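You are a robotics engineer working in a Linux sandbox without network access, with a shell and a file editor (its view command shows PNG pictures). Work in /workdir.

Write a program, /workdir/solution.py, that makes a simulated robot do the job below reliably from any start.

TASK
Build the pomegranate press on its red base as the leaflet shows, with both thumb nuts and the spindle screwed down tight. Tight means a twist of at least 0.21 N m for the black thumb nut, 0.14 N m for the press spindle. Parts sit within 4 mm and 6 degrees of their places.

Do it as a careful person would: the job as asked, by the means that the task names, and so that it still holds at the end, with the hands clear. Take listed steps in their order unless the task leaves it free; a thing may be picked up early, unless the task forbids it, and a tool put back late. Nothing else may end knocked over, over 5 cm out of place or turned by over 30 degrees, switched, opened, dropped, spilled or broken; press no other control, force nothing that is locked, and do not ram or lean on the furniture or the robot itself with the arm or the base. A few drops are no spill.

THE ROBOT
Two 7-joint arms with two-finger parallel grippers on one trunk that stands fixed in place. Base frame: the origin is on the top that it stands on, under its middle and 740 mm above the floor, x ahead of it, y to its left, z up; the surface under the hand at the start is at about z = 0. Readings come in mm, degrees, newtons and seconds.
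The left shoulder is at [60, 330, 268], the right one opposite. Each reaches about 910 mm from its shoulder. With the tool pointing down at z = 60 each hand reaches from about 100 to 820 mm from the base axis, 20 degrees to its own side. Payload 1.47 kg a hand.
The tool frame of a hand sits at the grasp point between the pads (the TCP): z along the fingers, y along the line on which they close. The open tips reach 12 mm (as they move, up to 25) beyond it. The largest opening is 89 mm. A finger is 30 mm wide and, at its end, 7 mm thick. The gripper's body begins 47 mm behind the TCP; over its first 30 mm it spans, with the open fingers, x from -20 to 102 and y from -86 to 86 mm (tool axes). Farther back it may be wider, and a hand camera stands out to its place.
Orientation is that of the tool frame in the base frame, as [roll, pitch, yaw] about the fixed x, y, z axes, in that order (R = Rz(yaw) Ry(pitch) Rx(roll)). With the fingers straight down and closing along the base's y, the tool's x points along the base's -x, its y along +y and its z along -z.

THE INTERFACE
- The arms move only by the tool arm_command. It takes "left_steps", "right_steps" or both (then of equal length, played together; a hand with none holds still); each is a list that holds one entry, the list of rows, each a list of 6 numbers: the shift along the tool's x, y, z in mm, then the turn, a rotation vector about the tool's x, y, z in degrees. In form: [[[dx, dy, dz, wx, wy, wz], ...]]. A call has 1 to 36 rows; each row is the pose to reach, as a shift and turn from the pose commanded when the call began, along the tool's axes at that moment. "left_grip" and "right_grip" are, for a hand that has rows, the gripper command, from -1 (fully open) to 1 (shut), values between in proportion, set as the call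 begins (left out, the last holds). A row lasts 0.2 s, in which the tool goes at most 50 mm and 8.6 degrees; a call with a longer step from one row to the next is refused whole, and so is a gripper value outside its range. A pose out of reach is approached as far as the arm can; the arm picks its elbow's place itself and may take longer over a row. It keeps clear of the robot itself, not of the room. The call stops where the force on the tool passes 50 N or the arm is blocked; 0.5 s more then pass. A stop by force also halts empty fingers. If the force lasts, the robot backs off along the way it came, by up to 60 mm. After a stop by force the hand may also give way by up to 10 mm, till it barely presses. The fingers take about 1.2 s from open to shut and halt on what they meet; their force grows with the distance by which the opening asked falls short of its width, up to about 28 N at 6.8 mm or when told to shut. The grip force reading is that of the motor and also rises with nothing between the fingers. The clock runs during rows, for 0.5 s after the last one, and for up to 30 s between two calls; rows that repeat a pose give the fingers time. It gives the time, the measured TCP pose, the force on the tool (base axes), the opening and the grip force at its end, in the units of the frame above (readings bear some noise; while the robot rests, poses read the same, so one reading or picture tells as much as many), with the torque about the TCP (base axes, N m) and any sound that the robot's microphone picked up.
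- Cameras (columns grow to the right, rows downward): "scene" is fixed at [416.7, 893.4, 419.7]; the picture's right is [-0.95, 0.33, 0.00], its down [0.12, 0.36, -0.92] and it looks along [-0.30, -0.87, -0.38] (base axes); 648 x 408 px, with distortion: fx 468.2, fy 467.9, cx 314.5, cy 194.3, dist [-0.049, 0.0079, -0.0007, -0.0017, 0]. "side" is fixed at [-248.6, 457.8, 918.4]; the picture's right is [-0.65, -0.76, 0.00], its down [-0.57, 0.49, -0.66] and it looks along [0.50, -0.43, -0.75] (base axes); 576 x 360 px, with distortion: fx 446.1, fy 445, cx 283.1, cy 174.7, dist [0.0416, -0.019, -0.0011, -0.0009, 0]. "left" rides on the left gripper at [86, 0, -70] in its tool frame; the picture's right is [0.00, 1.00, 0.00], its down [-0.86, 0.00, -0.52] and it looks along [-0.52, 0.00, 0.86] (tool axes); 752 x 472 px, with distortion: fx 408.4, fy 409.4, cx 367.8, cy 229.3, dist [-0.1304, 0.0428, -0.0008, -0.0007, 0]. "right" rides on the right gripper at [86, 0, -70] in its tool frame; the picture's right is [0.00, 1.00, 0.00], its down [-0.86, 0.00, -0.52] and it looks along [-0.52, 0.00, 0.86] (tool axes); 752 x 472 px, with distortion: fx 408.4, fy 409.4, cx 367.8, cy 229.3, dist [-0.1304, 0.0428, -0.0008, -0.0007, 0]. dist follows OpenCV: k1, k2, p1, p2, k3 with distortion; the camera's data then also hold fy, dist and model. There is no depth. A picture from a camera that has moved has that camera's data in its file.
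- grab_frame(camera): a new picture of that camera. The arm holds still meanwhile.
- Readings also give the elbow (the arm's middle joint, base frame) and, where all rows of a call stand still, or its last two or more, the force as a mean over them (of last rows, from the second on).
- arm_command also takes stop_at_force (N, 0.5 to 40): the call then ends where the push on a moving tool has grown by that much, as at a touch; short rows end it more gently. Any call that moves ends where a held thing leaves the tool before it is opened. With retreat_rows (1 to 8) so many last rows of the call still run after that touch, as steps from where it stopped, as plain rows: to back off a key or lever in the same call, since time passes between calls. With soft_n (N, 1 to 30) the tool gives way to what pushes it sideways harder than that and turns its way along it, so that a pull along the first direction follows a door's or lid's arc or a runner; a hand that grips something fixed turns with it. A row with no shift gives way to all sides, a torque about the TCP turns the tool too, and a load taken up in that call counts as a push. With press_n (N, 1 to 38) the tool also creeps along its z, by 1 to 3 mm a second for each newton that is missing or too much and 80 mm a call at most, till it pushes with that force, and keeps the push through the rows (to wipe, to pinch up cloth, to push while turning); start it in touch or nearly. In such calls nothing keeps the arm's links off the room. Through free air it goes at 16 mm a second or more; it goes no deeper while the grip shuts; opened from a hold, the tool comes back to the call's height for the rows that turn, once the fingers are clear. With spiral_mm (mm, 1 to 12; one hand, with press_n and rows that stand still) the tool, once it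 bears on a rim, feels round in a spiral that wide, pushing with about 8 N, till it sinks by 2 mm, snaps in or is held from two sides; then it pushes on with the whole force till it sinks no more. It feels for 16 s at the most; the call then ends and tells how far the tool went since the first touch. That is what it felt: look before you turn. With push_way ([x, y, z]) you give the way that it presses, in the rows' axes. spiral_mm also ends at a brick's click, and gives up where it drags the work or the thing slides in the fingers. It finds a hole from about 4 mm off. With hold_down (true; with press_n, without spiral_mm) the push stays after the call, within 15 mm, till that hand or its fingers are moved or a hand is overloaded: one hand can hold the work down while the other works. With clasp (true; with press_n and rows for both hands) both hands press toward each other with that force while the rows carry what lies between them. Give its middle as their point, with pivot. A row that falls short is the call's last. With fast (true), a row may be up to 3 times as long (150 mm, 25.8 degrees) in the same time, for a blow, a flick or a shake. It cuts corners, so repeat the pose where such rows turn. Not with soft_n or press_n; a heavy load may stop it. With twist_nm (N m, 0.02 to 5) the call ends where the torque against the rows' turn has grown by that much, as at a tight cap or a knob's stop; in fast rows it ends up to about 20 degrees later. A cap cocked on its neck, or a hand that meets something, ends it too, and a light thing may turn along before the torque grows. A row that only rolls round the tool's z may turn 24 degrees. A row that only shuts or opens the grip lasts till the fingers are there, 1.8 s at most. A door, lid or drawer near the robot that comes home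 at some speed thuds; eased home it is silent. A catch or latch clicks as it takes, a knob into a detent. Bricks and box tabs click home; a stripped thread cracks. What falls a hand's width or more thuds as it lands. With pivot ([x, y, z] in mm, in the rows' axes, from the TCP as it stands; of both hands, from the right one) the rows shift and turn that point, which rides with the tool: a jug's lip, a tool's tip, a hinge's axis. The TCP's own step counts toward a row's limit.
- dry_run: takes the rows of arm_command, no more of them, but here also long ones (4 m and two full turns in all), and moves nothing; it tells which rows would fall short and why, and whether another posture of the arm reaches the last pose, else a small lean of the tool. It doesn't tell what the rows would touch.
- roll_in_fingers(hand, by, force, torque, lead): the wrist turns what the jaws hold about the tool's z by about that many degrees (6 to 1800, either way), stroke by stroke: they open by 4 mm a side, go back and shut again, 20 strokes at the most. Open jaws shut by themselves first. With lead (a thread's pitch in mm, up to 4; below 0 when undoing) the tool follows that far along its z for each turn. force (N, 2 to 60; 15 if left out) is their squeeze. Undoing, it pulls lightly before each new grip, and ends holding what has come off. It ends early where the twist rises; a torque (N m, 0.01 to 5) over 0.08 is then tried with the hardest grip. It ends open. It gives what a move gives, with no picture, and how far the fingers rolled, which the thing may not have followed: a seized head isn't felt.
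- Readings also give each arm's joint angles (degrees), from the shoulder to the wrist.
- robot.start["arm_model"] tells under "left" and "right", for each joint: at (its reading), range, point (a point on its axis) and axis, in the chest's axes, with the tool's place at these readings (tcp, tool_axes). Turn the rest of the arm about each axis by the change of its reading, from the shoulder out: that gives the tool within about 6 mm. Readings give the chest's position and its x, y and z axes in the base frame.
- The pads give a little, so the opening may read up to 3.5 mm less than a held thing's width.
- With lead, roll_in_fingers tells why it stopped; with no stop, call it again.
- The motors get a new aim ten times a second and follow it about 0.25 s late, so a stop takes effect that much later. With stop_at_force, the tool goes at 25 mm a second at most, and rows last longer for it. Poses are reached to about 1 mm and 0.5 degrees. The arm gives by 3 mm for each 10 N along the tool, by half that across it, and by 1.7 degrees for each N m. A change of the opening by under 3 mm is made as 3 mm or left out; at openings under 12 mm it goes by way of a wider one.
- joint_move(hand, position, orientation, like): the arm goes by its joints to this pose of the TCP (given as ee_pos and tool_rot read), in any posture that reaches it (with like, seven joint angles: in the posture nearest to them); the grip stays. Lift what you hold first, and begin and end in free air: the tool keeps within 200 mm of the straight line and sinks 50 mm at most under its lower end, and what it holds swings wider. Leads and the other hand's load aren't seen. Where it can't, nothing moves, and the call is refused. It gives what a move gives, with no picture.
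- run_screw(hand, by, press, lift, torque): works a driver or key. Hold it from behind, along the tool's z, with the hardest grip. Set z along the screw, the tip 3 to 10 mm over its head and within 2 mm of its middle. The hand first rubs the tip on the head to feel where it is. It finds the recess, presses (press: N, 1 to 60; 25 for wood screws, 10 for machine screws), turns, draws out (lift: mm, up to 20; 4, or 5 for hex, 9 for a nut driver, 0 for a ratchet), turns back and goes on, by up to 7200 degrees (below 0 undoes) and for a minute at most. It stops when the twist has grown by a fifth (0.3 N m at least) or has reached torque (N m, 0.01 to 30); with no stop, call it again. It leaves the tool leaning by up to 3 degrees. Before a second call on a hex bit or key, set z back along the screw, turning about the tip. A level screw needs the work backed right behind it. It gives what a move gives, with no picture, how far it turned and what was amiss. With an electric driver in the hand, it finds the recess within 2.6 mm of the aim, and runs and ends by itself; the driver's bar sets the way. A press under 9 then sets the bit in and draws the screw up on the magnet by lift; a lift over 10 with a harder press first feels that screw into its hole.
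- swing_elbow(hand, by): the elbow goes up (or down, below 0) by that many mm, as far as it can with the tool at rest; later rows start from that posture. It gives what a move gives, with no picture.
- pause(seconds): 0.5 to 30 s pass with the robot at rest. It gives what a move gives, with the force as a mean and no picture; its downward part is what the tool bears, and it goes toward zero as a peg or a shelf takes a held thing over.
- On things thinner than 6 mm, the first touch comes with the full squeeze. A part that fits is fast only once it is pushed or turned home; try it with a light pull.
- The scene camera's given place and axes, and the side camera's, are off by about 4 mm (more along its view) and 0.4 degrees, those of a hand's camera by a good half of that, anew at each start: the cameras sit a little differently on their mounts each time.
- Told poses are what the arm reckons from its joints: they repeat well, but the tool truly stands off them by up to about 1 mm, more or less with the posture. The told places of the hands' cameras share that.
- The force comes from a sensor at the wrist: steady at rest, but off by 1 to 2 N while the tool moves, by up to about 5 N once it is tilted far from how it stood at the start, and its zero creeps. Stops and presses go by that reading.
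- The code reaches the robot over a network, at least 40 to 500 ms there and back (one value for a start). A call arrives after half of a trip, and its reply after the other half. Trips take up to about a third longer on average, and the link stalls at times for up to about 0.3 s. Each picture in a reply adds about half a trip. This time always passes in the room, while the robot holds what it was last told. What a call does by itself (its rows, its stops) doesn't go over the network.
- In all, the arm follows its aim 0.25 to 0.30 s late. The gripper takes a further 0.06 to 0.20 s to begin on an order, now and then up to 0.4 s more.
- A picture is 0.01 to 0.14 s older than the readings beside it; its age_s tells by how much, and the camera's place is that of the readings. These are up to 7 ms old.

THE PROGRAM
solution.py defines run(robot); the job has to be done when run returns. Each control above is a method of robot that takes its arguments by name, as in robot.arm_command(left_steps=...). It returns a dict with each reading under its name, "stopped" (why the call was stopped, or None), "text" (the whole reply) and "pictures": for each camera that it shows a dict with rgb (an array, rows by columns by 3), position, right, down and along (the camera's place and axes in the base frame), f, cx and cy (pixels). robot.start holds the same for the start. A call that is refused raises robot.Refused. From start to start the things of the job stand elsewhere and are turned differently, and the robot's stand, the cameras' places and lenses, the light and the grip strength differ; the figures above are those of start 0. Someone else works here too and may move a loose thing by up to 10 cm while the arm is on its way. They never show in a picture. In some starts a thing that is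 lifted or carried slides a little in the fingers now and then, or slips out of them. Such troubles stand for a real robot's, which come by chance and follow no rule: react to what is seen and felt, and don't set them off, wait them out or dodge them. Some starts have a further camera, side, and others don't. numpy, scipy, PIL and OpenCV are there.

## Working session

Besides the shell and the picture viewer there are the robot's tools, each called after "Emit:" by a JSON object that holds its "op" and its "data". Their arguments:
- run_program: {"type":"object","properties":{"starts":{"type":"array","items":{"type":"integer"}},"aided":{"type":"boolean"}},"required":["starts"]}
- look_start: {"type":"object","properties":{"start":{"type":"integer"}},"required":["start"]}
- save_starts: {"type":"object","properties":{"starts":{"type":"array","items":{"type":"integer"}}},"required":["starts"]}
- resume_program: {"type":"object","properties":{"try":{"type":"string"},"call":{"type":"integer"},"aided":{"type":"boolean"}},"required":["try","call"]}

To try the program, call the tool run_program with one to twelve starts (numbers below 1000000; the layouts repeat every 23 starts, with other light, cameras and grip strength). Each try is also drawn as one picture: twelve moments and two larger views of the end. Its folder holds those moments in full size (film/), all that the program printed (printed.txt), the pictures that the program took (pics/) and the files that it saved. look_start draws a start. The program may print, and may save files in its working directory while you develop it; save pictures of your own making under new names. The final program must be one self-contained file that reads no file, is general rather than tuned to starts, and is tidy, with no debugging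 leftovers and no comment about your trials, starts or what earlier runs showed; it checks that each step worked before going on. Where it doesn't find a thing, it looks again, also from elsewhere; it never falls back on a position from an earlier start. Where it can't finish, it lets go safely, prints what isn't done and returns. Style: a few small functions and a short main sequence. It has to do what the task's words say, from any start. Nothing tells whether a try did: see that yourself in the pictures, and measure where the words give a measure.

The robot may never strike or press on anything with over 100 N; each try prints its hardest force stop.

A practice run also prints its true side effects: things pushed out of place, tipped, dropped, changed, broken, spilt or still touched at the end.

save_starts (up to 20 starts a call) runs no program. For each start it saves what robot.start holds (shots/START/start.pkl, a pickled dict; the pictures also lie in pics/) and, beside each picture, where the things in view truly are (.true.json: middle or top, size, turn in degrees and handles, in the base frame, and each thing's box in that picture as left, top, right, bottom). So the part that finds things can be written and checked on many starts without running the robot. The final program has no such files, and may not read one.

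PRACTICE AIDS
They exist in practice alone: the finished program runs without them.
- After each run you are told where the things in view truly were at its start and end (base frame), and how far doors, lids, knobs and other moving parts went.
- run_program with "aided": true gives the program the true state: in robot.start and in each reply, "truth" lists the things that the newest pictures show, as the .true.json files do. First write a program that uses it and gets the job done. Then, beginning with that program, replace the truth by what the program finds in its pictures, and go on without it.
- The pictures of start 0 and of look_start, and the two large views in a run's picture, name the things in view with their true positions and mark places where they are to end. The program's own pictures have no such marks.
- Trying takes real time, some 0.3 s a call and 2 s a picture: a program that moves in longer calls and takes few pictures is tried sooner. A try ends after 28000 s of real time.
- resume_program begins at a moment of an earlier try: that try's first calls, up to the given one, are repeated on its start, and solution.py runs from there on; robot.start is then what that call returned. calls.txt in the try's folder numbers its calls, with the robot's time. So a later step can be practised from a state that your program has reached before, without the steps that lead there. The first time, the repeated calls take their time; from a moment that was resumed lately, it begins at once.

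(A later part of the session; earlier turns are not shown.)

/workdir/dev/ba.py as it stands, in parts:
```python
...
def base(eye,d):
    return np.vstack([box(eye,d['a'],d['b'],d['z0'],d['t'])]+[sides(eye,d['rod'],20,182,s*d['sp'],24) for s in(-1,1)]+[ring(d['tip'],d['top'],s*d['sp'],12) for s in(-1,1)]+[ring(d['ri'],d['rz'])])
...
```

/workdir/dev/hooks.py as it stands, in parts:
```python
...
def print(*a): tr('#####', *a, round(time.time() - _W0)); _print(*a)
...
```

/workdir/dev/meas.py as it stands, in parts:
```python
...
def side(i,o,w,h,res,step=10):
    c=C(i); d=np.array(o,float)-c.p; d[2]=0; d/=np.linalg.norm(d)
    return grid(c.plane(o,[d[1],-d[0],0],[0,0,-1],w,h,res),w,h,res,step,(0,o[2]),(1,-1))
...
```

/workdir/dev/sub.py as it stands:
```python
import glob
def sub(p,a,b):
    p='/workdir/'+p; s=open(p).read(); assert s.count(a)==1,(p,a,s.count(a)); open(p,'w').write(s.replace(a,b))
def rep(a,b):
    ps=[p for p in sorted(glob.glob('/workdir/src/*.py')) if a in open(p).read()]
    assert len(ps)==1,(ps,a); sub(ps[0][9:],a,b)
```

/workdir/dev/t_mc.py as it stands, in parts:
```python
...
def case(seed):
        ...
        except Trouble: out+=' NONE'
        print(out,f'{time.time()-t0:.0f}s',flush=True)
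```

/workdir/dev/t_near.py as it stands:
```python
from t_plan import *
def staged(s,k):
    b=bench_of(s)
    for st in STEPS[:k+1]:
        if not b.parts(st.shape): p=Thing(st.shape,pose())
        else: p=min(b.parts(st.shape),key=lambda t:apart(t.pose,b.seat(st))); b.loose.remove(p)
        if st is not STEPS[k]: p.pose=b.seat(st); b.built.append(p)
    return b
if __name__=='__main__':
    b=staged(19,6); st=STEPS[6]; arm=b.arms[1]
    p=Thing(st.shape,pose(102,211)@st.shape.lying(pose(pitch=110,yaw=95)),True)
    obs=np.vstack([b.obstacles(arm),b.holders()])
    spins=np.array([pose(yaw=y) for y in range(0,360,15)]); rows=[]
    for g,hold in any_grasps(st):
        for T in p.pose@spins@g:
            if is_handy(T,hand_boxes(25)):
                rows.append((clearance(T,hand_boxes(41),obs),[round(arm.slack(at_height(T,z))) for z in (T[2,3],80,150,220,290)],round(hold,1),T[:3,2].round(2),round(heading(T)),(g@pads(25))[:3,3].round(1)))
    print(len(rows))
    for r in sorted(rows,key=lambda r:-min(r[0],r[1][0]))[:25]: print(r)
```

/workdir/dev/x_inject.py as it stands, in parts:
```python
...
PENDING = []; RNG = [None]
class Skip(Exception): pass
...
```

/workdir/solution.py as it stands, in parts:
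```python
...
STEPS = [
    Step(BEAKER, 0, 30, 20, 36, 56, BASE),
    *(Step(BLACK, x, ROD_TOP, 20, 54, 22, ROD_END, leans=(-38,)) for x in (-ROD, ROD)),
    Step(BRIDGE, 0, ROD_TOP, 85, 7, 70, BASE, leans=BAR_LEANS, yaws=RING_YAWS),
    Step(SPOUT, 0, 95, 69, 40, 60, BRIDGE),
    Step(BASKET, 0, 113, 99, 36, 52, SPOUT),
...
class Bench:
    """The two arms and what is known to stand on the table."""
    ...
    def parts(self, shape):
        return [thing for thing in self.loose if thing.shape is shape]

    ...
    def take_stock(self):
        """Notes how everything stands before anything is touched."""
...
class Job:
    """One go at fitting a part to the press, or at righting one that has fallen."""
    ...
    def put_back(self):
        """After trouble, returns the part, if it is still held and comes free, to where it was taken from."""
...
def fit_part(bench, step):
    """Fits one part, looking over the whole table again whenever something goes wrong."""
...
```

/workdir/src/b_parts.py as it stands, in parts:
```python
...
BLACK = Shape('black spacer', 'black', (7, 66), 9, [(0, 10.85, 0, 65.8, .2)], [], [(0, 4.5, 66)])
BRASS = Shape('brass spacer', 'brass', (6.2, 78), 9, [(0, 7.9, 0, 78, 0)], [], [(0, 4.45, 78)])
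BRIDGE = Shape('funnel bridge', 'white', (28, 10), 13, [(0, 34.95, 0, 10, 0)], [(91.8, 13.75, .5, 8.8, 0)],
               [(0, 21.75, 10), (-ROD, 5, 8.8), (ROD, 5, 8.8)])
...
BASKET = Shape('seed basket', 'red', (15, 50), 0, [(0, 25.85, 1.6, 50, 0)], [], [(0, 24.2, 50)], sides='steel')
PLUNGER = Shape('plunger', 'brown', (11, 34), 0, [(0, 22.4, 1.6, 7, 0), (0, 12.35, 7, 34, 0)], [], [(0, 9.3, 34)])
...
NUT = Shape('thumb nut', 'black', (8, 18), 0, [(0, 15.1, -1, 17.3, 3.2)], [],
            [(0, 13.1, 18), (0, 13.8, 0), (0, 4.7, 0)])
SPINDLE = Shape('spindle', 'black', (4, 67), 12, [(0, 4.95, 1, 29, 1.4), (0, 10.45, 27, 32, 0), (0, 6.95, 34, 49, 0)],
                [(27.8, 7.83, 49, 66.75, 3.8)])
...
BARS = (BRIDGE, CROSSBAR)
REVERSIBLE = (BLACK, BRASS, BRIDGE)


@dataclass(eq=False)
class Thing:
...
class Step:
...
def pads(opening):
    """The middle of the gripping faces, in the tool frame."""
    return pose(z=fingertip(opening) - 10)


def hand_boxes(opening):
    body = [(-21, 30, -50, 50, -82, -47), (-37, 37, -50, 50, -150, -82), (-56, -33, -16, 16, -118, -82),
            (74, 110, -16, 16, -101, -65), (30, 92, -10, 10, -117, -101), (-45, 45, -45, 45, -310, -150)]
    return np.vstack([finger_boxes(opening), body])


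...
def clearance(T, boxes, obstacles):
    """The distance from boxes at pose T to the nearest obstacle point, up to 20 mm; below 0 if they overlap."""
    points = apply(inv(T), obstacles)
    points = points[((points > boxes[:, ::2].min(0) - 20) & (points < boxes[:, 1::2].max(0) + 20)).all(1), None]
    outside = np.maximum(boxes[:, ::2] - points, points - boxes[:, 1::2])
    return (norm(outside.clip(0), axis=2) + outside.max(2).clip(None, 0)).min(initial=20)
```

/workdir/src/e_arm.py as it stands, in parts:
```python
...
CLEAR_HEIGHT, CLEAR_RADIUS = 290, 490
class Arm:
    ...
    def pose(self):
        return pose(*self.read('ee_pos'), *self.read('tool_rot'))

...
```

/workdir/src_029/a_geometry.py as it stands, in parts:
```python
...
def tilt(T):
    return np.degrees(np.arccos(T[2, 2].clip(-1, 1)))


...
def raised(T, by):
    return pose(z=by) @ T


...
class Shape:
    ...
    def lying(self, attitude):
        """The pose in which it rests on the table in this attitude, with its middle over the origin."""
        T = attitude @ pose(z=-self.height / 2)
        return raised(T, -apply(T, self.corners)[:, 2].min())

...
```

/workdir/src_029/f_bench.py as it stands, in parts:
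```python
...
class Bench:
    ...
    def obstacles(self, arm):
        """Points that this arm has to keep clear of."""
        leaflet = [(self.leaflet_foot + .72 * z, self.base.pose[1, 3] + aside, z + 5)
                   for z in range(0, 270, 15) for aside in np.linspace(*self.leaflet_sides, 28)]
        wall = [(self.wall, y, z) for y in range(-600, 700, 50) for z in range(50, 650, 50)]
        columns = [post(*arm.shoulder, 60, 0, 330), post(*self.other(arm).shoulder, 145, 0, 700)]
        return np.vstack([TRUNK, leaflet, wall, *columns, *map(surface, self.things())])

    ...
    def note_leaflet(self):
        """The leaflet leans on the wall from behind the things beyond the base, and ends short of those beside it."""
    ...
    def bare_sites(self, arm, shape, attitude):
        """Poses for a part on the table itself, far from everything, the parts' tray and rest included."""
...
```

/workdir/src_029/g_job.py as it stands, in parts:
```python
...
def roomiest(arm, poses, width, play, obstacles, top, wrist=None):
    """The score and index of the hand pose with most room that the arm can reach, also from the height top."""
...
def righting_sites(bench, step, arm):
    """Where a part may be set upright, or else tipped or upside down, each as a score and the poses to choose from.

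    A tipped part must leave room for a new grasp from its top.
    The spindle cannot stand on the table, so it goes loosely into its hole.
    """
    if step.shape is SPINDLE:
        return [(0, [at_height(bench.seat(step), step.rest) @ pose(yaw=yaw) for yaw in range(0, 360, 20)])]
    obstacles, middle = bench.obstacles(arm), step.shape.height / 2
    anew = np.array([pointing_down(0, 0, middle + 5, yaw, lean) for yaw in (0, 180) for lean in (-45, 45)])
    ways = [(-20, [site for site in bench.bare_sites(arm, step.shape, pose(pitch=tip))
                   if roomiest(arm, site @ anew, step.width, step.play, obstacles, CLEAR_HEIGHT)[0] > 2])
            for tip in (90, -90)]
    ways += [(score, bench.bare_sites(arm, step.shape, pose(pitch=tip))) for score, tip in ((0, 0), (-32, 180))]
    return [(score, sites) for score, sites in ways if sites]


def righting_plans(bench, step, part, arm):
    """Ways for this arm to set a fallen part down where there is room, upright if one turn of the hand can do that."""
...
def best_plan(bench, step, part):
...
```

```bash
cd /workdir && cat > tmp/ed7.py <<'EOF'
from sub import rep
rep("""    torque: float = 0               # N m

    @property
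    def rest(self):""","""    torque: float = 0               # N m
    spare: tuple = ()               # the grip heights and widths of further holds on it, should it fall

    @property
    def rest(self):""")
rep("""Step(PLUNGER, 0, 149, 131, 31.5, 25, BASKET),""","""Step(PLUNGER, 0, 149, 131, 31.5, 25, BASKET, spare=((4, 45),)),""")
rep("""        if hold >= 5 and clearance""","""        if hold >= min(5, len(axis)) and clearance""")
rep("""        plans += [plan for arm in arms for plan in righting_plans(bench, step, part, arm)]
""","""        holds = [step, *(replace(step, grip_height=height, width=width) for height, width in step.spare)]
        plans += [plan for arm, hold in product(arms, holds) for plan in righting_plans(bench, hold, part, arm)]
""")
EOF
PYTHONPATH=dev python3 tmp/ed7.py; cd dev; cat > t_mc2.py <<'EOF'
from t_mc import *
for seed in eval(sys.argv[1]):
    c=case(seed)
    if not c: continue
    b,st,p,out=c; t0=time.time()
    for n in range(4):
        b.loose.append(p); b.note_leaflet(); b.loose.remove(p)
        try: P=best_plan(b,st,p)
        except Trouble: out+=' NONE'; break
        W=b.base.pose@P.site; T=p.pose@P.grasp; pad=(P.grasp@pads(P.step.width))[:3,3]
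        room=clearance(T,hand_boxes(P.step.width+P.step.play),b.obstacles(P.arm))
        out+=f" | {P.arm.side[0]} s{P.score:.0f} room {room:.0f}{'!' if room<0 else ''} {180-tilt(T):.0f}->{180-tilt(W@P.grasp):.0f} t{tilt(W):.0f} w{P.step.width} p{np.hypot(*pad[:2]):.0f},{pad[2]:.0f}"
        if P.step is st: break
        if st.shape is not SPINDLE: W=raised(W,-5)
        if st.shape is PLUNGER and 80<tilt(W)<100:
            z=W[:3,2]; W=pose(*(W@pose(z=17))[:2,3])@st.shape.lying(pose(pitch=110,yaw=np.degrees(np.arctan2(z[1],z[0]))))
        p=Thing(st.shape,W@st.shape.flip if st.shape in REVERSIBLE and tilt(W)>90 else W,True)
    print(out.replace(' look=True',''),f'{time.time()-t0:.0f}s',flush=True)
EOF
export OMP_NUM_THREADS=1 OPENBLAS_NUM_THREADS=1
(timeout 550 python3 t_mc2.py 'range(6,150,15)' > ../tmp/mc0.txt 2>&1 &) ; timeout 550 python3 t_mc2.py 'range(7,150,15)' > ../tmp/mc1.txt 2>&1; sleep 25; cat ../tmp/mc[01].txt
```

```text
6 s10 plunger tip 110 yaw 124 at [213. 160.]  | l s-34 room 18 30->40 t180 w45 p0,3 | l s-32 room 20 0->0 t180 w45 p0,3 | l s-32 room 20 0->0 t180 w45 p0,3 | l s-32 room 20 0->0 t180 w45 p0,3 23s
21 s6 plunger tip 180 yaw 218 at [87. 74.]  | l s-32 room 11 0->0 t180 w45 p0,3 | r s-32 room 20 0->0 t180 w45 p0,3 | r s-32 room 20 0->0 t180 w45 p0,3 | r s-32 room 20 0->0 t180 w45 p0,3 31s
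36 s8 plunger tip 110 yaw 193 at [109. 184.]  | l s-34 room 12 32->40 t180 w45 p0,-1 | r s-32 room 20 0->0 t180 w45 p0,3 | r s-32 room 20 0->0 t180 w45 p0,3 | r s-32 room 20 0->0 t180 w45 p0,3 23s
51 s8 plunger tip 180 yaw 111 at [ 89. 111.]  | l s-32 room 20 0->0 t180 w45 p0,3 | r s-32 room 20 0->0 t180 w45 p0,3 | r s-32 room 20 0->0 t180 w45 p0,3 | r s-32 room 20 0->0 t180 w45 p0,3 21s
66 s21 plunger tip 180 yaw 249 at [146. 143.]  | l s-32 room 7 10->10 t180 w45 p0,2 | r s-32 room 20 0->0 t180 w45 p0,3 | r s-32 room 20 0->0 t180 w45 p0,3 | r s-32 room 20 0->0 t180 w45 p0,3 22s
81 s1 plunger tip 110 yaw 76 at [164.  60.]  | l s-40 room 1 30->40 t180 w45 p12,5 | r s-32 room 20 0->0 t180 w45 p0,3 | r s-32 room 20 0->0 t180 w45 p0,3 | r s-32 room 20 0->0 t180 w45 p0,3 46s
96 s19 plunger tip 180 yaw 264 at [163. 203.]  | l s-33 room 7 30->30 t180 w45 p8,3 | r s-32 room 20 0->0 t180 w45 p0,3 | r s-32 room 20 0->0 t180 w45 p0,3 | r s-32 room 20 0->0 t180 w45 p0,3 68s
111 s10 plunger tip 110 yaw 61 at [205. 285.]  | l s-34 room 12 40->30 t180 w45 p0,3 | l s-32 room 20 0->0 t180 w45 p0,3 | l s-32 room 20 0->0 t180 w45 p0,3 | l s-32 room 20 0->0 t180 w45 p0,3 17s
128 s16 brass spacer tip 90 yaw 170 at [ 310. -145.] touch look=True | l s-2 room 20 hand 40->50 tilt 0 w16 7s
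7 s21 plunger tip 110 yaw 2 at [ 75. 221.]  | l s-45 room -4! 41->30 t180 w45 p8,0 | r s-32 room 20 0->0 t180 w45 p0,3 | r s-32 room 20 0->0 t180 w45 p0,3 | r s-32 room 20 0->0 t180 w45 p0,3 38s
22 s17 plunger tip 110 yaw 307 at [ 76. 133.]  NONE 19s
37 s3 plunger tip 180 yaw 238 at [204. 219.]  | l s-32 room 15 10->10 t180 w45 p0,3 | r s-32 room 20 0->0 t180 w45 p0,3 | r s-32 room 20 0->0 t180 w45 p0,3 | r s-32 room 20 0->0 t180 w45 p0,3 34s
52 s22 plunger tip 110 yaw 143 at [135.  44.]  | r s-22 room -8! 60->50 t0 w25 p8,32 | r s12 room 20 0->0 t0 w25 p0,32 13s
67 s18 plunger tip 110 yaw 111 at [129. 155.]  | l s-34 room 12 40->30 t180 w45 p0,3 | r s-32 room 20 0->0 t180 w45 p0,3 | r s-32 room 20 0->0 t180 w45 p0,3 | r s-32 room 20 0->0 t180 w45 p0,3 28s
82 s16 plunger tip 180 yaw 308 at [130. 148.]  | l s-32 room 20 10->10 t180 w45 p0,3 | r s-32 room 20 0->0 t180 w45 p0,3 | r s-32 room 20 0->0 t180 w45 p0,3 | r s-32 room 20 0->0 t180 w45 p0,3 29s
97 s3 plunger tip 180 yaw 156 at [184. 148.]  | l s-32 room 20 0->0 t180 w45 p0,3 | r s-32 room 20 0->0 t180 w45 p0,3 | r s-32 room 20 0->0 t180 w45 p0,3 | r s-32 room 20 0->0 t180 w45 p0,3 26s
112 s4 plunger tip 180 yaw 117 at [139. 102.]  | l s-32 room 20 0->0 t180 w45 p0,3 | r s-32 room 20 0->0 t180 w45 p0,3 | r s-32 room 20 0->0 t180 w45 p0,3 | r s-32 room 20 0->0 t180 w45 p0,3 24s
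127 s11 plunger tip 110 yaw 75 at [113. 189.]  | l s-34 room 12 41->30 t180 w45 p4,3 | r s-32 room 20 0->0 t180 w45 p0,3 | r s-32 room 20 0->0 t180 w45 p0,3 | r s-32 room 20 0->0 t180 w45 p0,3 19s
142 s0 plunger tip 180 yaw 82 at [100. 163.]  | l s-32 room 20 10->10 t180 w45 p0,3 | r s-32 room 20 0->0 t180 w45 p0,3 | r s-32 room 20 0->0 t180 w45 p0,3 | r s-32 room 20 0->0 t180 w45 p0,3 22s
```

```bash
cd /workdir && pkill -f t_mc; cat > tmp/ed8.py <<'EOF'
from sub import rep
rep("""    ways = [(-20, [site for site in bench.bare_sites(arm, step.shape, pose(pitch=tip))
                   if roomiest(arm, site @ anew, step.width, step.play, obstacles, CLEAR_HEIGHT)[0] > 2])
            for tip in (90, -90)]
""","""    ways = [(-20, [site for site in bench.bare_sites(arm, step.shape, pose(pitch=tip))
                   if roomiest(arm, raised(site, 20) @ anew, step.width, step.play, obstacles, CLEAR_HEIGHT)[0] > 2])
            for tip in (90, -90)]
""")
EOF
PYTHONPATH=dev python3 tmp/ed8.py; cd dev
export OMP_NUM_THREADS=1 OPENBLAS_NUM_THREADS=1
timeout 560 python3 t_mc2.py '[6,21,36,81,111,10,11,25,26,56,85]' > ../tmp/mc2.txt 2>&1 & timeout 560 python3 t_mc2.py '[7,22,37,67,127,4,5,19,20,34,35,54,18]' > ../tmp/mc3.txt 2>&1; wait; cat ../tmp/mc[23].txt
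```

```text
6 s10 plunger tip 110 yaw 124 at [213. 160.]  | l s-16 room 20 14->20 t90 w25 p8,28 | l s-15 room 20 10->10 t90 w25 p0,28 | l s-15 room 20 10->10 t90 w25 p0,28 | l s-15 room 20 10->10 t90 w25 p0,28 38s
21 s6 plunger tip 180 yaw 218 at [87. 74.]  | l s-23 room 20 40->50 t90 w45 p0,3 | r s-15 room 11 10->10 t90 w25 p0,28 | r s-15 room 20 10->10 t90 w25 p0,28 | r s-15 room 20 10->10 t90 w25 p0,28 61s
36 s8 plunger tip 110 yaw 193 at [109. 184.]  | l s-15 room 18 18->10 t90 w25 p8,28 | r s-15 room 20 10->10 t90 w25 p0,28 | r s-15 room 20 10->10 t90 w25 p0,28 | r s-15 room 20 10->10 t90 w25 p0,28 47s
81 s1 plunger tip 110 yaw 76 at [164.  60.]  | r s-20 room 2 14->20 t90 w25 p8,28 | r s-15 room 20 18->10 t90 w25 p8,28 | l s-7 room 6 60->50 t0 w25 p8,32 | r s12 room 20 0->0 t0 w25 p0,32 59s
111 s10 plunger tip 110 yaw 61 at [205. 285.]  | l s-15 room 20 18->10 t90 w25 p8,28 | l s-15 room 20 10->10 t90 w25 p0,28 | l s-15 room 20 10->10 t90 w25 p0,28 | l s-15 room 20 10->10 t90 w25 p0,28 41s
10 s17 thumb nut tip 90 yaw 248 at [382. 149.]  | l s-2 room 4 30->60 t0 w30 p4,13 | l s12 room 20 0->0 t0 w30 p0,14 17s
11 s3 thumb nut tip 90 yaw 241 at [436.  55.]  | l s-3 room 8 33->60 t0 w30 p8,13 | l s12 room 20 0->0 t0 w30 p0,14 16s
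25 s11 thumb nut tip 90 yaw 0 at [354. 463.]  | l s1 room 18 40->50 t0 w30 p4,13 | l s12 room 20 0->0 t0 w30 p0,14 59s
26 s19 thumb nut tip 180 yaw 84 at [397.  46.]  | l s-25 room 1 50->40 t90 w30 p0,-4 | l s0 room 19 30->60 t0 w30 p4,13 | r s12 room 20 0->0 t0 w30 p0,14 27s
56 s8 thumb nut tip 90 yaw 199 at [364.  76.]  | r s-14 room 18 0->0 t90 w30 p0,6 | r s1 room 11 40->50 t0 w30 p4,13 | r s12 room 20 0->0 t0 w30 p0,14 17s
85 s16 thumb nut tip 90 yaw 185 at [359. 100.] touch | r s-17 room 3 15->0 t90 w30 p8,6 | r s1 room 11 40->50 t0 w30 p4,13 | l s12 room 20 0->0 t0 w30 p0,14 24s
7 s21 plunger tip 110 yaw 2 at [ 75. 221.]  | l s-18 room 7 25->0 t90 w25 p8,28 | r s-15 room 20 10->10 t90 w25 p0,28 | l s-7 room 6 60->50 t0 w25 p8,32 | r s12 room 20 0->0 t0 w25 p0,32 56s
22 s17 plunger tip 110 yaw 307 at [ 76. 133.]  | l s-15 room 17 10->10 t90 w25 p0,28 | r s-15 room 20 10->10 t90 w25 p0,28 | r s-15 room 20 10->10 t90 w25 p0,28 | r s-15 room 20 10->10 t90 w25 p0,28 42s
37 s3 plunger tip 180 yaw 238 at [204. 219.]  | l s-23 room 20 50->40 t90 w45 p0,3 | l s-5 room 16 60->50 t0 w25 p8,32 | r s12 room 20 0->0 t0 w25 p0,32 28s
67 s18 plunger tip 110 yaw 111 at [129. 155.]  | l s-18 room 20 17->30 t90 w25 p8,32 | r s-15 room 20 10->10 t90 w25 p0,28 | r s-15 room 20 10->10 t90 w25 p0,28 | r s-15 room 20 10->10 t90 w25 p0,28 72s
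127 s11 plunger tip 110 yaw 75 at [113. 189.]  | l s-18 room 20 17->30 t90 w25 p8,32 | r s-15 room 20 10->10 t90 w25 p0,28 | l s-7 room 6 60->50 t0 w25 p8,32 | r s12 room 20 0->0 t0 w25 p0,32 50s
4 s16 drip spout tip 180 yaw 172 at [ 193. -125.]  | r s-21 room 14 50->40 t90 w60 p0,24 | r s2 room 8 40->50 t0 w60 p0,31 | r s14 room 20 0->0 t0 w60 p0,40 17s
5 s15 drip spout tip 180 yaw 291 at [305. -43.]  | r s-20 room 20 40->50 t90 w60 p4,24 | r s0 room 5 40->50 t0 w60 p4,34 | r s14 room 20 0->0 t0 w60 p0,40 28s
19 s13 drip spout tip 48 yaw 281 at [274. -89.]  | r s14 room 20 48->0 t0 w60 p0,40 1s
20 s20 drip spout tip 180 yaw 97 at [ 247. -162.]  | r s-20 room 20 40->50 t90 w60 p4,24 | r s2 room 16 52->40 t0 w60 p0,34 | r s14 room 20 0->0 t0 w60 p0,40 10s
34 s1 drip spout tip 48 yaw 244 at [ 291. -268.]  | r s2 room 8 2->50 t0 w60 p4,31 | r s14 room 20 0->0 t0 w60 p0,40 15s
35 s2 drip spout tip 48 yaw 228 at [ 188. -115.]  | r s4 room 20 26->30 t0 w60 p0,34 | r s14 room 20 0->0 t0 w60 p0,40 6s
54 s7 brass spacer tip 90 yaw 187 at [ 443. -405.]  | r s-15 room 20 0->0 t90 w16 p4,33 | r s-2 room 13 40->50 t0 w16 p12,33 | r s17 room 20 0->0 t0 w16 p0,66 38s
18 s20 black spacer tip 90 yaw 258 at [ 384. -182.] touch | r s-13 room -5! 40->50 t0 w22 p8,28 | r s16 room 20 38->38 t0 w22 p0,54 17s
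```

```bash
cd /workdir && cat > tmp/ed9.py <<'EOF'
from sub import rep
rep("""    ways += [(score, bench.bare_sites(arm, step.shape, pose(pitch=tip))) for score, tip in ((0, 0), (-32, 180))]
""","""    tips = {0: 0, 180: -32, **({30: -3, -30: -3} if step.shape in SQUAT else {})}
    ways += [(score, bench.bare_sites(arm, step.shape, pose(pitch=tip))) for tip, score in tips.items()]
""")
rep("""REVERSIBLE = (BLACK, BRASS, BRIDGE)
""","""REVERSIBLE = (BLACK, BRASS, BRIDGE)
SQUAT = (PLUNGER, NUT)              # these right themselves if set down aslant
""")
EOF
PYTHONPATH=dev python3 tmp/ed9.py; cd dev
export OMP_NUM_THREADS=1 OPENBLAS_NUM_THREADS=1
sed -i 's/        if st.shape is PLUNGER and 80/        if st.shape in SQUAT and tilt(W)<40: W=pose(*W[:2,3])\n&/' t_mc2.py
timeout 560 python3 t_mc2.py '[6,21,36,81,111,10,26,56]' > ../tmp/mc2.txt 2>&1 & timeout 560 python3 t_mc2.py '[7,22,37,67,127,52,85]' > ../tmp/mc3.txt 2>&1; wait; cat ../tmp/mc[23].txt; cat x_inject.py x_full.py x_flip.py
```

```text
6 s10 plunger tip 110 yaw 124 at [213. 160.]  | l s-8 room 20 25->60 t30 w45 p4,3 | r s12 room 20 0->0 t0 w25 p0,32 13s
21 s6 plunger tip 180 yaw 218 at [87. 74.]  | l s-23 room 20 40->50 t90 w45 p0,3 | r s-1 room 17 30->50 t30 w25 p4,23 | l s12 room 20 0->0 t0 w25 p0,32 26s
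36 s8 plunger tip 110 yaw 193 at [109. 184.]  | l s-1 room 20 30->50 t30 w25 p4,28 | r s12 room 20 0->0 t0 w25 p0,32 8s
81 s1 plunger tip 110 yaw 76 at [164.  60.]  | r s-14 room -5! 20->60 t30 w25 p4,28 | r s12 room 20 0->0 t0 w25 p0,32 42s
111 s10 plunger tip 110 yaw 61 at [205. 285.]  | l s-1 room 20 30->50 t30 w25 p4,23 | r s12 room 20 0->0 t0 w25 p0,32 11s
10 s17 thumb nut tip 90 yaw 248 at [382. 149.]  | l s-1 room 4 30->30 t30 w30 p4,13 | l s12 room 20 0->0 t0 w30 p0,14 23s
26 s19 thumb nut tip 180 yaw 84 at [397.  46.]  | l s-25 room 1 50->40 t90 w30 p0,-4 | r s1 room 20 30->30 t30 w30 p4,6 | r s12 room 20 0->0 t0 w30 p0,14 21s
56 s8 thumb nut tip 90 yaw 199 at [364.  76.]  | l s0 room 18 25->40 t30 w30 p8,6 | r s12 room 20 0->0 t0 w30 p0,14 20s
7 s21 plunger tip 110 yaw 2 at [ 75. 221.]  | l s-9 room 4 33->50 t30 w45 p8,10 | r s12 room 20 0->0 t0 w25 p0,32 14s
22 s17 plunger tip 110 yaw 307 at [ 76. 133.]  | l s-1 room 8 30->50 t30 w25 p4,23 | r s12 room 20 0->0 t0 w25 p0,32 9s
37 s3 plunger tip 180 yaw 238 at [204. 219.]  | l s-23 room 20 50->40 t90 w45 p0,3 | r s-1 room 20 30->50 t30 w25 p4,23 | r s12 room 20 0->0 t0 w25 p0,32 33s
67 s18 plunger tip 110 yaw 111 at [129. 155.]  | l s-18 room 20 17->30 t90 w25 p8,32 | r s-1 room 20 30->50 t30 w25 p4,23 | r s12 room 20 0->0 t0 w25 p0,32 33s
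127 s11 plunger tip 110 yaw 75 at [113. 189.]  | l s-18 room 20 17->30 t90 w25 p8,32 | r s-1 room 20 30->50 t30 w25 p4,23 | r s12 room 20 0->0 t0 w25 p0,32 29s
52 s22 plunger tip 110 yaw 143 at [135.  44.]  | r s-16 room 8 14->20 t90 w25 p8,28 | r s-1 room 17 30->50 t30 w25 p4,23 | r s12 room 20 0->0 t0 w25 p0,32 52s
85 s16 thumb nut tip 90 yaw 185 at [359. 100.] touch | r s-15 room -8! 20->40 t30 w30 p8,3 | l s12 room 20 0->0 t0 w30 p0,14 23s

# ======== injected drops
_lift, _carry = Job.lift, Job.carry
PENDING = []; RNG = [None]
class Skip(Exception): pass
def lift(self):
    step = next((s for s in PENDING if s is self.step), None)
    if step is None: return _lift(self)
    PENDING.remove(step); arm = self.arm; u = RNG[0].uniform(-.25, .6)
    if u > 0: _lift(self)
    else:
        arm.move(raised(arm.aim, 35), step=10); arm.move(at_height(arm.aim, self.top + u * 500))
    if u > 0:
        way = next(arm.arcs(at_height(self.bench.base.pose @ self.site @ self.grasp, self.top))); k = int(u * len(way))
        if k: arm.follow(way[:k])
        arm.follow(way[k:k + 3], **{f'{arm.side}_grip': -1.})
    arm.grip(89)
    tr('#####', 'DROP', step.shape.name, round(u, 2), (arm.pose @ self.held)[:3, 3]); _print('DROP', step.shape.name)
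    arm.grip(0)
    raise Trouble('carrying it was stopped')
Job.lift = lift
def seed(robot):
    RNG[0] = np.random.default_rng(int(robot.start['pictures']['left']['rgb'].astype(np.int64).sum()))

_run0 = _run
def _run(robot):
    seed(robot); D = {(433.9, -329.7, 326.6): (3, 12), (462.2, -18.1, 353.4): (4, 9), (462.7, 7.1, 339.7): (5, 12), (386.4, -65.4, 282.7): (6, 10), (388.4, 51.2, 354.3): (3, 8), (460.9, -36.0, 249.6): (4, 12), (383.1, -75.8, 294.7): (5, 9), (384.8, -74.4, 338.4): (6, 11), (461.8, -32.1, 312.2): (2, 12), (455.6, -79.0, 269.5): (3, 9), (462.8, -16.3, 259.5): (4, 7), (462.8, 12.8, 275.4): (5, 6)}
    PENDING.extend(STEPS[i] for i in D[min(D, key=lambda p: norm(np.subtract(p, robot.start['right_ee_pos'])))])
    _run0(robot)

class Skip(Exception): pass
_carry = Job.carry
def carry(self):
    if self.step.shape is not BEAKER and not self.righting: raise Skip(self)
    _carry(self)
Job.carry = carry
def _run(robot):
    bench = Bench(robot); bench.take_stock()
    for i in ((9, 0) if int(bench.base.pose[1, 3]) % 2 else (9, 5)):
        step = STEPS[i]; part = bench.parts(step.shape)[0]; part.pose = part.pose @ step.shape.flip; part.stray = True
        job = None
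        try:
            for _ in range(4):
                job = Job(bench, step); job.run(); part = job.part; bench.loose.append(part)
                part.pose = raised(part.pose, -apply(part.pose, step.shape.corners)[:, 2].min())
                if tilt(part.pose) < 20: break
        except Trouble as t:
            print('SETUP', t)
            if job: job.put_back()
        print('SETUP done', step.shape.name)
        bench.loose = [t for t in bench.loose if t.shape is not step.shape]
        try:
            if fit_part(bench, step): bench.todo.remove(step); print(step.shape.name, 'in place')
            else: print(step.shape.name, 'FAILED')
        except Skip as s:
            job = s.args[0]; print(step.shape.name, 'ready'); job.put_back(); job.part.stray = False; bench.loose.append(job.part)
            bench.homes = [h for h in bench.homes if h.shape is not step.shape] + [replace(job.part)]
```

```bash
cd /workdir && cat > dev/x_squat.py <<'EOF'

_carry = Job.carry
def carry(self):
    if not self.righting: raise Skip(self)
    _carry(self)
Job.carry = carry
def _run(robot):
    seed(robot); bench = Bench(robot); bench.take_stock()
    for i in (6, 10, 6):
        step = STEPS[i]; PENDING.append(step)
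        try:
            fit_part(bench, step); print(step.shape.name, 'FAILED'); PENDING.clear()
            bench.todo = [s for s in bench.todo if s.shape is not step.shape]
        except Skip as s:
            job = s.args[0]; print(step.shape.name, 'ready'); job.put_back(); job.arm.mishaps.pop(); job.part.stray = False; bench.loose.append(job.part)
            bench.homes = [h for h in bench.homes if h.shape is not step.shape] + [replace(t) for t in bench.parts(step.shape)]
EOF
cat src/*.py dev/hooks.py dev/x_inject.py dev/x_squat.py > solution.py; python3 -m py_compile solution.py
```

```text
(no output)
```

Emit:
{"op": "run_program", "data": {"starts": [19,8,17,21,3,11], "aided": true}}

```text
start 19: the program ran to its end; ended at 766 s after 350 calls; force stops 0; side effects: none; picture: runs/030_start19/film.png
truly, at the start (base frame, mm): red press base middle [241.0, 108.0, 97.0], turned -95.0 degrees; steel juice beaker middle [138.0, -107.0, 26.0], turned -161.0 degrees; black spacer middle [378.0, -218.0, 42.0], turned -177.0 degrees; brass spacer middle [384.0, -324.0, 48.0], turned -177.0 degrees; black spacer middle [381.0, -271.0, 42.0], turned -177.0 degrees; brass spacer middle [388.0, -377.0, 48.0], turned -177.0 degrees; funnel bridge middle [292.0, 359.0, 18.0], turned 4.0 degrees; white drip spout middle [279.0, -244.0, 34.0], turned -177.0 degrees; seed basket middle [116.0, 68.0, 25.0], turned -176.0 degrees; wooden plunger middle [104.0, 172.0, 17.0], turned -147.0 degrees; red crossbar middle [299.0, 274.0, 21.0], turned 4.0 degrees; black thumb nut middle [369.0, 194.0, 9.0], turned 146.0 degrees; black thumb nut middle [344.0, 63.0, 9.0], turned 173.0 degrees; press spindle middle [286.0, -359.0, 46.0], turned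 -87.0 degrees; leaflet middle [510.0, 42.0, 133.0], turned -91.0 degrees; bar rest middle [295.0, 319.0, 7.0], turned 4.0 degrees
truly, at the end (base frame, mm): red press base middle [241.0, 108.0, 97.0], turned -95.0 degrees; steel juice beaker middle [138.0, -107.0, 26.0], turned -161.0 degrees; black spacer middle [378.0, -218.0, 42.0], turned -177.0 degrees; brass spacer middle [384.0, -324.0, 48.0], turned -177.0 degrees; black spacer middle [381.0, -271.0, 42.0], turned -177.0 degrees; brass spacer middle [388.0, -377.0, 48.0], turned -177.0 degrees; funnel bridge middle [292.0, 359.0, 18.0], turned 4.0 degrees; white drip spout middle [279.0, -244.0, 34.0], turned -177.0 degrees; seed basket middle [116.0, 68.0, 25.0], turned -176.0 degrees; wooden plunger middle [245.0, -78.0, 17.0], turned 120.0 degrees; red crossbar middle [299.0, 274.0, 21.0], turned 4.0 degrees; black thumb nut middle [365.0, 166.0, 9.0], turned -98.0 degrees; black thumb nut middle [344.0, 63.0, 9.0], turned 173.0 degrees; press spindle middle [286.0, -359.0, 46.0], turned -87.0 degrees; leaflet middle [510.0, 42.0, 133.0], turned -91.0 degrees; press parts board middle [323.0, -302.0, 20.0], turned -87.0 degrees
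DROP plunger
plunger: carrying it was stopped
plunger ready
DROP thumb nut
thumb nut: carrying it was stopped
thumb nut ready
DROP plunger
plunger: carrying it was stopped
plunger ready

start 8: the program ran to its end; ended at 1950 s after 740 calls; force stops 0; side effects: none; picture: runs/030_start8/film.png
truly, at the start (base frame, mm): red press base middle [240.0, 94.0, 97.0], turned -97.0 degrees; steel juice beaker middle [109.0, -200.0, 26.0], turned -159.0 degrees; black spacer middle [384.0, -208.0, 42.0], turned -173.0 degrees; brass spacer middle [397.0, -313.0, 48.0], turned -173.0 degrees; black spacer middle [391.0, -261.0, 42.0], turned -173.0 degrees; brass spacer middle [404.0, -366.0, 48.0], turned -173.0 degrees; funnel bridge middle [328.0, 359.0, 18.0], turned -6.0 degrees; white drip spout middle [288.0, -240.0, 34.0], turned -173.0 degrees; seed basket middle [101.0, 48.0, 25.0], turned 175.0 degrees; wooden plunger middle [102.0, 155.0, 17.0], turned 167.0 degrees; red crossbar middle [319.0, 274.0, 21.0], turned -6.0 degrees; black thumb nut middle [354.0, 199.0, 9.0], turned 158.0 degrees; black thumb nut middle [344.0, 128.0, 9.0], turned -168.0 degrees; press spindle middle [302.0, -355.0, 46.0], turned -83.0 degrees; leaflet middle [524.0, 50.0, 133.0], turned -90.0 degrees; bar rest middle [324.0, 319.0, 7.0], turned -6.0 degrees
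truly, at the end (base frame, mm): red press base middle [240.0, 94.0, 97.0], turned -97.0 degrees; steel juice beaker middle [109.0, -200.0, 26.0], turned -159.0 degrees; black spacer middle [384.0, -208.0, 42.0], turned -173.0 degrees; brass spacer middle [397.0, -313.0, 48.0], turned -173.0 degrees; black spacer middle [391.0, -261.0, 42.0], turned -173.0 degrees; brass spacer middle [404.0, -366.0, 48.0], turned -173.0 degrees; funnel bridge middle [328.0, 359.0, 18.0], turned -6.0 degrees; white drip spout middle [288.0, -240.0, 34.0], turned -173.0 degrees; seed basket middle [101.0, 48.0, 25.0], turned 175.0 degrees; wooden plunger middle [-141.0, 136.0, 17.0], turned -139.0 degrees; red crossbar middle [319.0, 274.0, 21.0], turned -6.0 degrees; black thumb nut middle [354.0, 199.0, 9.0], turned 158.0 degrees; black thumb nut middle [164.0, -81.0, 9.0], turned 165.0 degrees; press spindle middle [302.0, -355.0, 46.0], turned -83.0 degrees; press parts board middle [335.0, -295.0, 20.0], turned -83.0 degrees; rock salt jar middle [270.0, 595.0, 74.0], turned 180.0 degrees
DROP plunger
plunger: carrying it was stopped
plunger ready
DROP thumb nut
thumb nut: carrying it was stopped
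thumb nut: something is in the way of the hand
thumb nut: something is in the way of the hand
thumb nut: something is in the way over the press
thumb nut ready
DROP plunger
plunger: carrying it was stopped
plunger: it is not in sight
plunger: it is not in sight
plunger: it is not in sight
plunger: it is not in sight
plunger FAILED

start 17: the program ran to its end; ended at 668 s after 307 calls; force stops 0; side effects: none; picture: runs/030_start17/film.png
truly, at the start (base frame, mm): red press base middle [248.0, 135.0, 97.0], turned -100.0 degrees; steel juice beaker middle [217.0, -101.0, 26.0], turned -166.0 degrees; black spacer middle [381.0, -217.0, 42.0], turned -178.0 degrees; brass spacer middle [385.0, -323.0, 48.0], turned -178.0 degrees; black spacer middle [383.0, -270.0, 42.0], turned -178.0 degrees; brass spacer middle [387.0, -376.0, 48.0], turned -178.0 degrees; funnel bridge middle [238.0, 404.0, 18.0], turned 6.0 degrees; white drip spout middle [282.0, -241.0, 34.0], turned -178.0 degrees; seed basket middle [121.0, -6.0, 25.0], turned -150.0 degrees; wooden plunger middle [104.0, 114.0, 17.0], turned -167.0 degrees; red crossbar middle [246.0, 319.0, 21.0], turned 6.0 degrees; black thumb nut middle [370.0, 191.0, 9.0], turned -168.0 degrees; black thumb nut middle [364.0, 42.0, 9.0], turned -170.0 degrees; press spindle middle [286.0, -356.0, 46.0], turned -88.0 degrees; leaflet middle [521.0, 48.0, 133.0], turned -87.0 degrees; bar rest middle [242.0, 364.0, 7.0], turned 6.0 degrees
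truly, at the end (base frame, mm): red press base middle [248.0, 135.0, 97.0], turned -100.0 degrees; steel juice beaker middle [217.0, -101.0, 26.0], turned -166.0 degrees; black spacer middle [381.0, -217.0, 42.0], turned -178.0 degrees; brass spacer middle [385.0, -323.0, 48.0], turned -178.0 degrees; black spacer middle [383.0, -270.0, 42.0], turned -178.0 degrees; brass spacer middle [387.0, -376.0, 48.0], turned -178.0 degrees; funnel bridge middle [238.0, 404.0, 18.0], turned 6.0 degrees; white drip spout middle [282.0, -241.0, 34.0], turned -178.0 degrees; seed basket middle [121.0, -6.0, 25.0], turned -150.0 degrees; wooden plunger middle [146.0, 112.0, 17.0], turned -157.0 degrees; red crossbar middle [246.0, 319.0, 21.0], turned 6.0 degrees; black thumb nut middle [371.0, 182.0, 9.0], turned -117.0 degrees; black thumb nut middle [364.0, 42.0, 9.0], turned -170.0 degrees; press spindle middle [286.0, -356.0, 46.0], turned -88.0 degrees; bar rest middle [242.0, 364.0, 7.0], turned 6.0 degrees; press parts board middle [324.0, -299.0, 20.0], turned -88.0 degrees
DROP plunger
plunger: carrying it was stopped
plunger ready
DROP thumb nut
thumb nut: carrying it was stopped
thumb nut ready
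DROP plunger
plunger: carrying it was stopped
plunger ready

start 21: the program ran to its end; ended at 1281 s after 537 calls; force stops 0; side effects: none; picture: runs/030_start21/film.png
truly, at the start (base frame, mm): red press base middle [241.0, 138.0, 97.0], turned -93.0 degrees; steel juice beaker middle [166.0, -197.0, 26.0], turned 174.0 degrees; black spacer middle [415.0, -215.0, 42.0], turned 178.0 degrees; brass spacer middle [410.0, -321.0, 48.0], turned 178.0 degrees; black spacer middle [412.0, -268.0, 42.0], turned 178.0 degrees; brass spacer middle [408.0, -374.0, 48.0], turned 178.0 degrees; funnel bridge middle [327.0, 399.0, 18.0], turned -11.0 degrees; white drip spout middle [314.0, -231.0, 34.0], turned 178.0 degrees; seed basket middle [129.0, 42.0, 25.0], turned -161.0 degrees; wooden plunger middle [100.0, 201.0, 17.0], turned -170.0 degrees; red crossbar middle [311.0, 316.0, 21.0], turned -11.0 degrees; black thumb nut middle [347.0, 183.0, 9.0], turned -154.0 degrees; black thumb nut middle [356.0, 43.0, 9.0], turned 165.0 degrees; press spindle middle [309.0, -346.0, 46.0], turned -92.0 degrees; leaflet middle [520.0, 99.0, 133.0], turned -90.0 degrees; steel mill crown middle [365.0, 500.0, 25.0], turned 180.0 degrees
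truly, at the end (base frame, mm): red press base middle [241.0, 138.0, 97.0], turned -93.0 degrees; steel juice beaker middle [166.0, -197.0, 26.0], turned 174.0 degrees; black spacer middle [415.0, -215.0, 42.0], turned 178.0 degrees; brass spacer middle [410.0, -321.0, 48.0], turned 178.0 degrees; black spacer middle [412.0, -268.0, 42.0], turned 178.0 degrees; brass spacer middle [408.0, -374.0, 48.0], turned 178.0 degrees; funnel bridge middle [327.0, 399.0, 18.0], turned -11.0 degrees; white drip spout middle [314.0, -231.0, 34.0], turned 178.0 degrees; seed basket middle [129.0, 42.0, 25.0], turned -161.0 degrees; wooden plunger middle [203.0, -79.0, 17.0], turned -102.0 degrees; red crossbar middle [311.0, 316.0, 21.0], turned -11.0 degrees; black thumb nut middle [281.0, -39.0, 9.0], turned 25.0 degrees; black thumb nut middle [356.0, 43.0, 9.0], turned 165.0 degrees; press spindle middle [309.0, -346.0, 46.0], turned -92.0 degrees; press parts board middle [351.0, -292.0, 20.0], turned -92.0 degrees; leaflet middle [520.0, 99.0, 133.0], turned -90.0 degrees
DROP plunger
plunger: carrying it was stopped
plunger ready
DROP thumb nut
thumb nut: carrying it was stopped
thumb nut: something is in the way of the hand
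thumb nut ready
DROP plunger
plunger: carrying it was stopped
plunger ready

start 3: the program ran to its end; ended at 960 s after 418 calls; force stops 0; side effects: none; picture: runs/030_start3/film.png
truly, at the start (base frame, mm): red press base middle [308.0, 170.0, 97.0], turned -101.0 degrees; steel juice beaker middle [106.0, -70.0, 26.0], turned -170.0 degrees; black spacer middle [448.0, -162.0, 42.0], turned -175.0 degrees; brass spacer middle [457.0, -268.0, 48.0], turned -175.0 degrees; black spacer middle [453.0, -215.0, 42.0], turned -175.0 degrees; brass spacer middle [461.0, -321.0, 48.0], turned -175.0 degrees; funnel bridge middle [227.0, 440.0, 18.0], turned 9.0 degrees; white drip spout middle [350.0, -191.0, 34.0], turned -175.0 degrees; seed basket middle [164.0, 84.0, 25.0], turned -170.0 degrees; wooden plunger middle [155.0, 200.0, 17.0], turned 144.0 degrees; red crossbar middle [240.0, 356.0, 21.0], turned 9.0 degrees; black thumb nut middle [415.0, 220.0, 9.0], turned -180.0 degrees; black thumb nut middle [415.0, 150.0, 9.0], turned -180.0 degrees; press spindle middle [360.0, -305.0, 46.0], turned -85.0 degrees; steel mill crown middle [415.0, 550.0, 25.0], turned -180.0 degrees; steel mill crown middle [320.0, 550.0, 25.0], turned -180.0 degrees
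truly, at the end (base frame, mm): red press base middle [308.0, 170.0, 97.0], turned -101.0 degrees; steel juice beaker middle [106.0, -70.0, 26.0], turned -170.0 degrees; black spacer middle [448.0, -162.0, 42.0], turned -175.0 degrees; brass spacer middle [457.0, -268.0, 48.0], turned -175.0 degrees; black spacer middle [453.0, -215.0, 42.0], turned -175.0 degrees; brass spacer middle [461.0, -321.0, 48.0], turned -175.0 degrees; funnel bridge middle [227.0, 440.0, 18.0], turned 9.0 degrees; white drip spout middle [350.0, -191.0, 34.0], turned -175.0 degrees; seed basket middle [164.0, 84.0, 25.0], turned -170.0 degrees; wooden plunger middle [342.0, -4.0, 17.0], turned 137.0 degrees; red crossbar middle [240.0, 356.0, 21.0], turned 9.0 degrees; black thumb nut middle [410.0, 207.0, 9.0], turned 172.0 degrees; black thumb nut middle [415.0, 150.0, 9.0], turned -180.0 degrees; press spindle middle [360.0, -305.0, 46.0], turned -85.0 degrees; leaflet middle [554.0, 121.0, 133.0], turned -88.0 degrees; rock salt jar middle [320.0, 645.0, 74.0], turned -180.0 degrees
DROP plunger
plunger: carrying it was stopped
plunger: something is in the way of the hand
plunger ready
DROP thumb nut
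thumb nut: carrying it was stopped
thumb nut ready
DROP plunger
plunger: carrying it was stopped
plunger ready

start 11: the program ran to its end; ended at 812 s after 353 calls; force stops 0; side effects: none; picture: runs/030_start11/film.png
truly, at the start (base frame, mm): red press base middle [267.0, 111.0, 97.0], turned -89.0 degrees; steel juice beaker middle [29.0, -147.0, 26.0], turned -167.0 degrees; black spacer middle [412.0, -225.0, 42.0], turned 174.0 degrees; brass spacer middle [400.0, -331.0, 48.0], turned 174.0 degrees; black spacer middle [406.0, -278.0, 42.0], turned 174.0 degrees; brass spacer middle [394.0, -383.0, 48.0], turned 174.0 degrees; funnel bridge middle [308.0, 378.0, 18.0], turned 3.0 degrees; white drip spout middle [310.0, -234.0, 34.0], turned 174.0 degrees; seed basket middle [219.0, -51.0, 25.0], turned -147.0 degrees; wooden plunger middle [145.0, 131.0, 17.0], turned -166.0 degrees; red crossbar middle [313.0, 293.0, 21.0], turned 3.0 degrees; black thumb nut middle [378.0, 221.0, 9.0], turned -154.0 degrees; black thumb nut middle [381.0, 55.0, 9.0], turned 153.0 degrees; press spindle middle [298.0, -349.0, 46.0], turned -96.0 degrees; leaflet middle [524.0, 66.0, 133.0], turned -89.0 degrees; bar rest middle [311.0, 338.0, 7.0], turned 3.0 degrees
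truly, at the end (base frame, mm): red press base middle [267.0, 111.0, 97.0], turned -89.0 degrees; steel juice beaker middle [29.0, -147.0, 26.0], turned -167.0 degrees; black spacer middle [412.0, -225.0, 42.0], turned 174.0 degrees; brass spacer middle [400.0, -331.0, 48.0], turned 174.0 degrees; black spacer middle [406.0, -278.0, 42.0], turned 174.0 degrees; brass spacer middle [394.0, -383.0, 48.0], turned 174.0 degrees; funnel bridge middle [308.0, 378.0, 18.0], turned 3.0 degrees; white drip spout middle [310.0, -234.0, 34.0], turned 174.0 degrees; seed basket middle [219.0, -51.0, 25.0], turned -147.0 degrees; wooden plunger middle [356.0, -40.0, 17.0], turned -98.0 degrees; red crossbar middle [313.0, 293.0, 21.0], turned 3.0 degrees; black thumb nut middle [343.0, 224.0, 9.0], turned -93.0 degrees; black thumb nut middle [381.0, 55.0, 9.0], turned 153.0 degrees; press spindle middle [298.0, -349.0, 46.0], turned -96.0 degrees; leaflet middle [524.0, 66.0, 133.0], turned -89.0 degrees; rock salt jar middle [270.0, 595.0, 74.0], turned 180.0 degrees
DROP plunger
plunger: carrying it was stopped
plunger ready
DROP thumb nut
thumb nut: carrying it was stopped
thumb nut ready
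DROP plunger
plunger: carrying it was stopped
plunger ready
```

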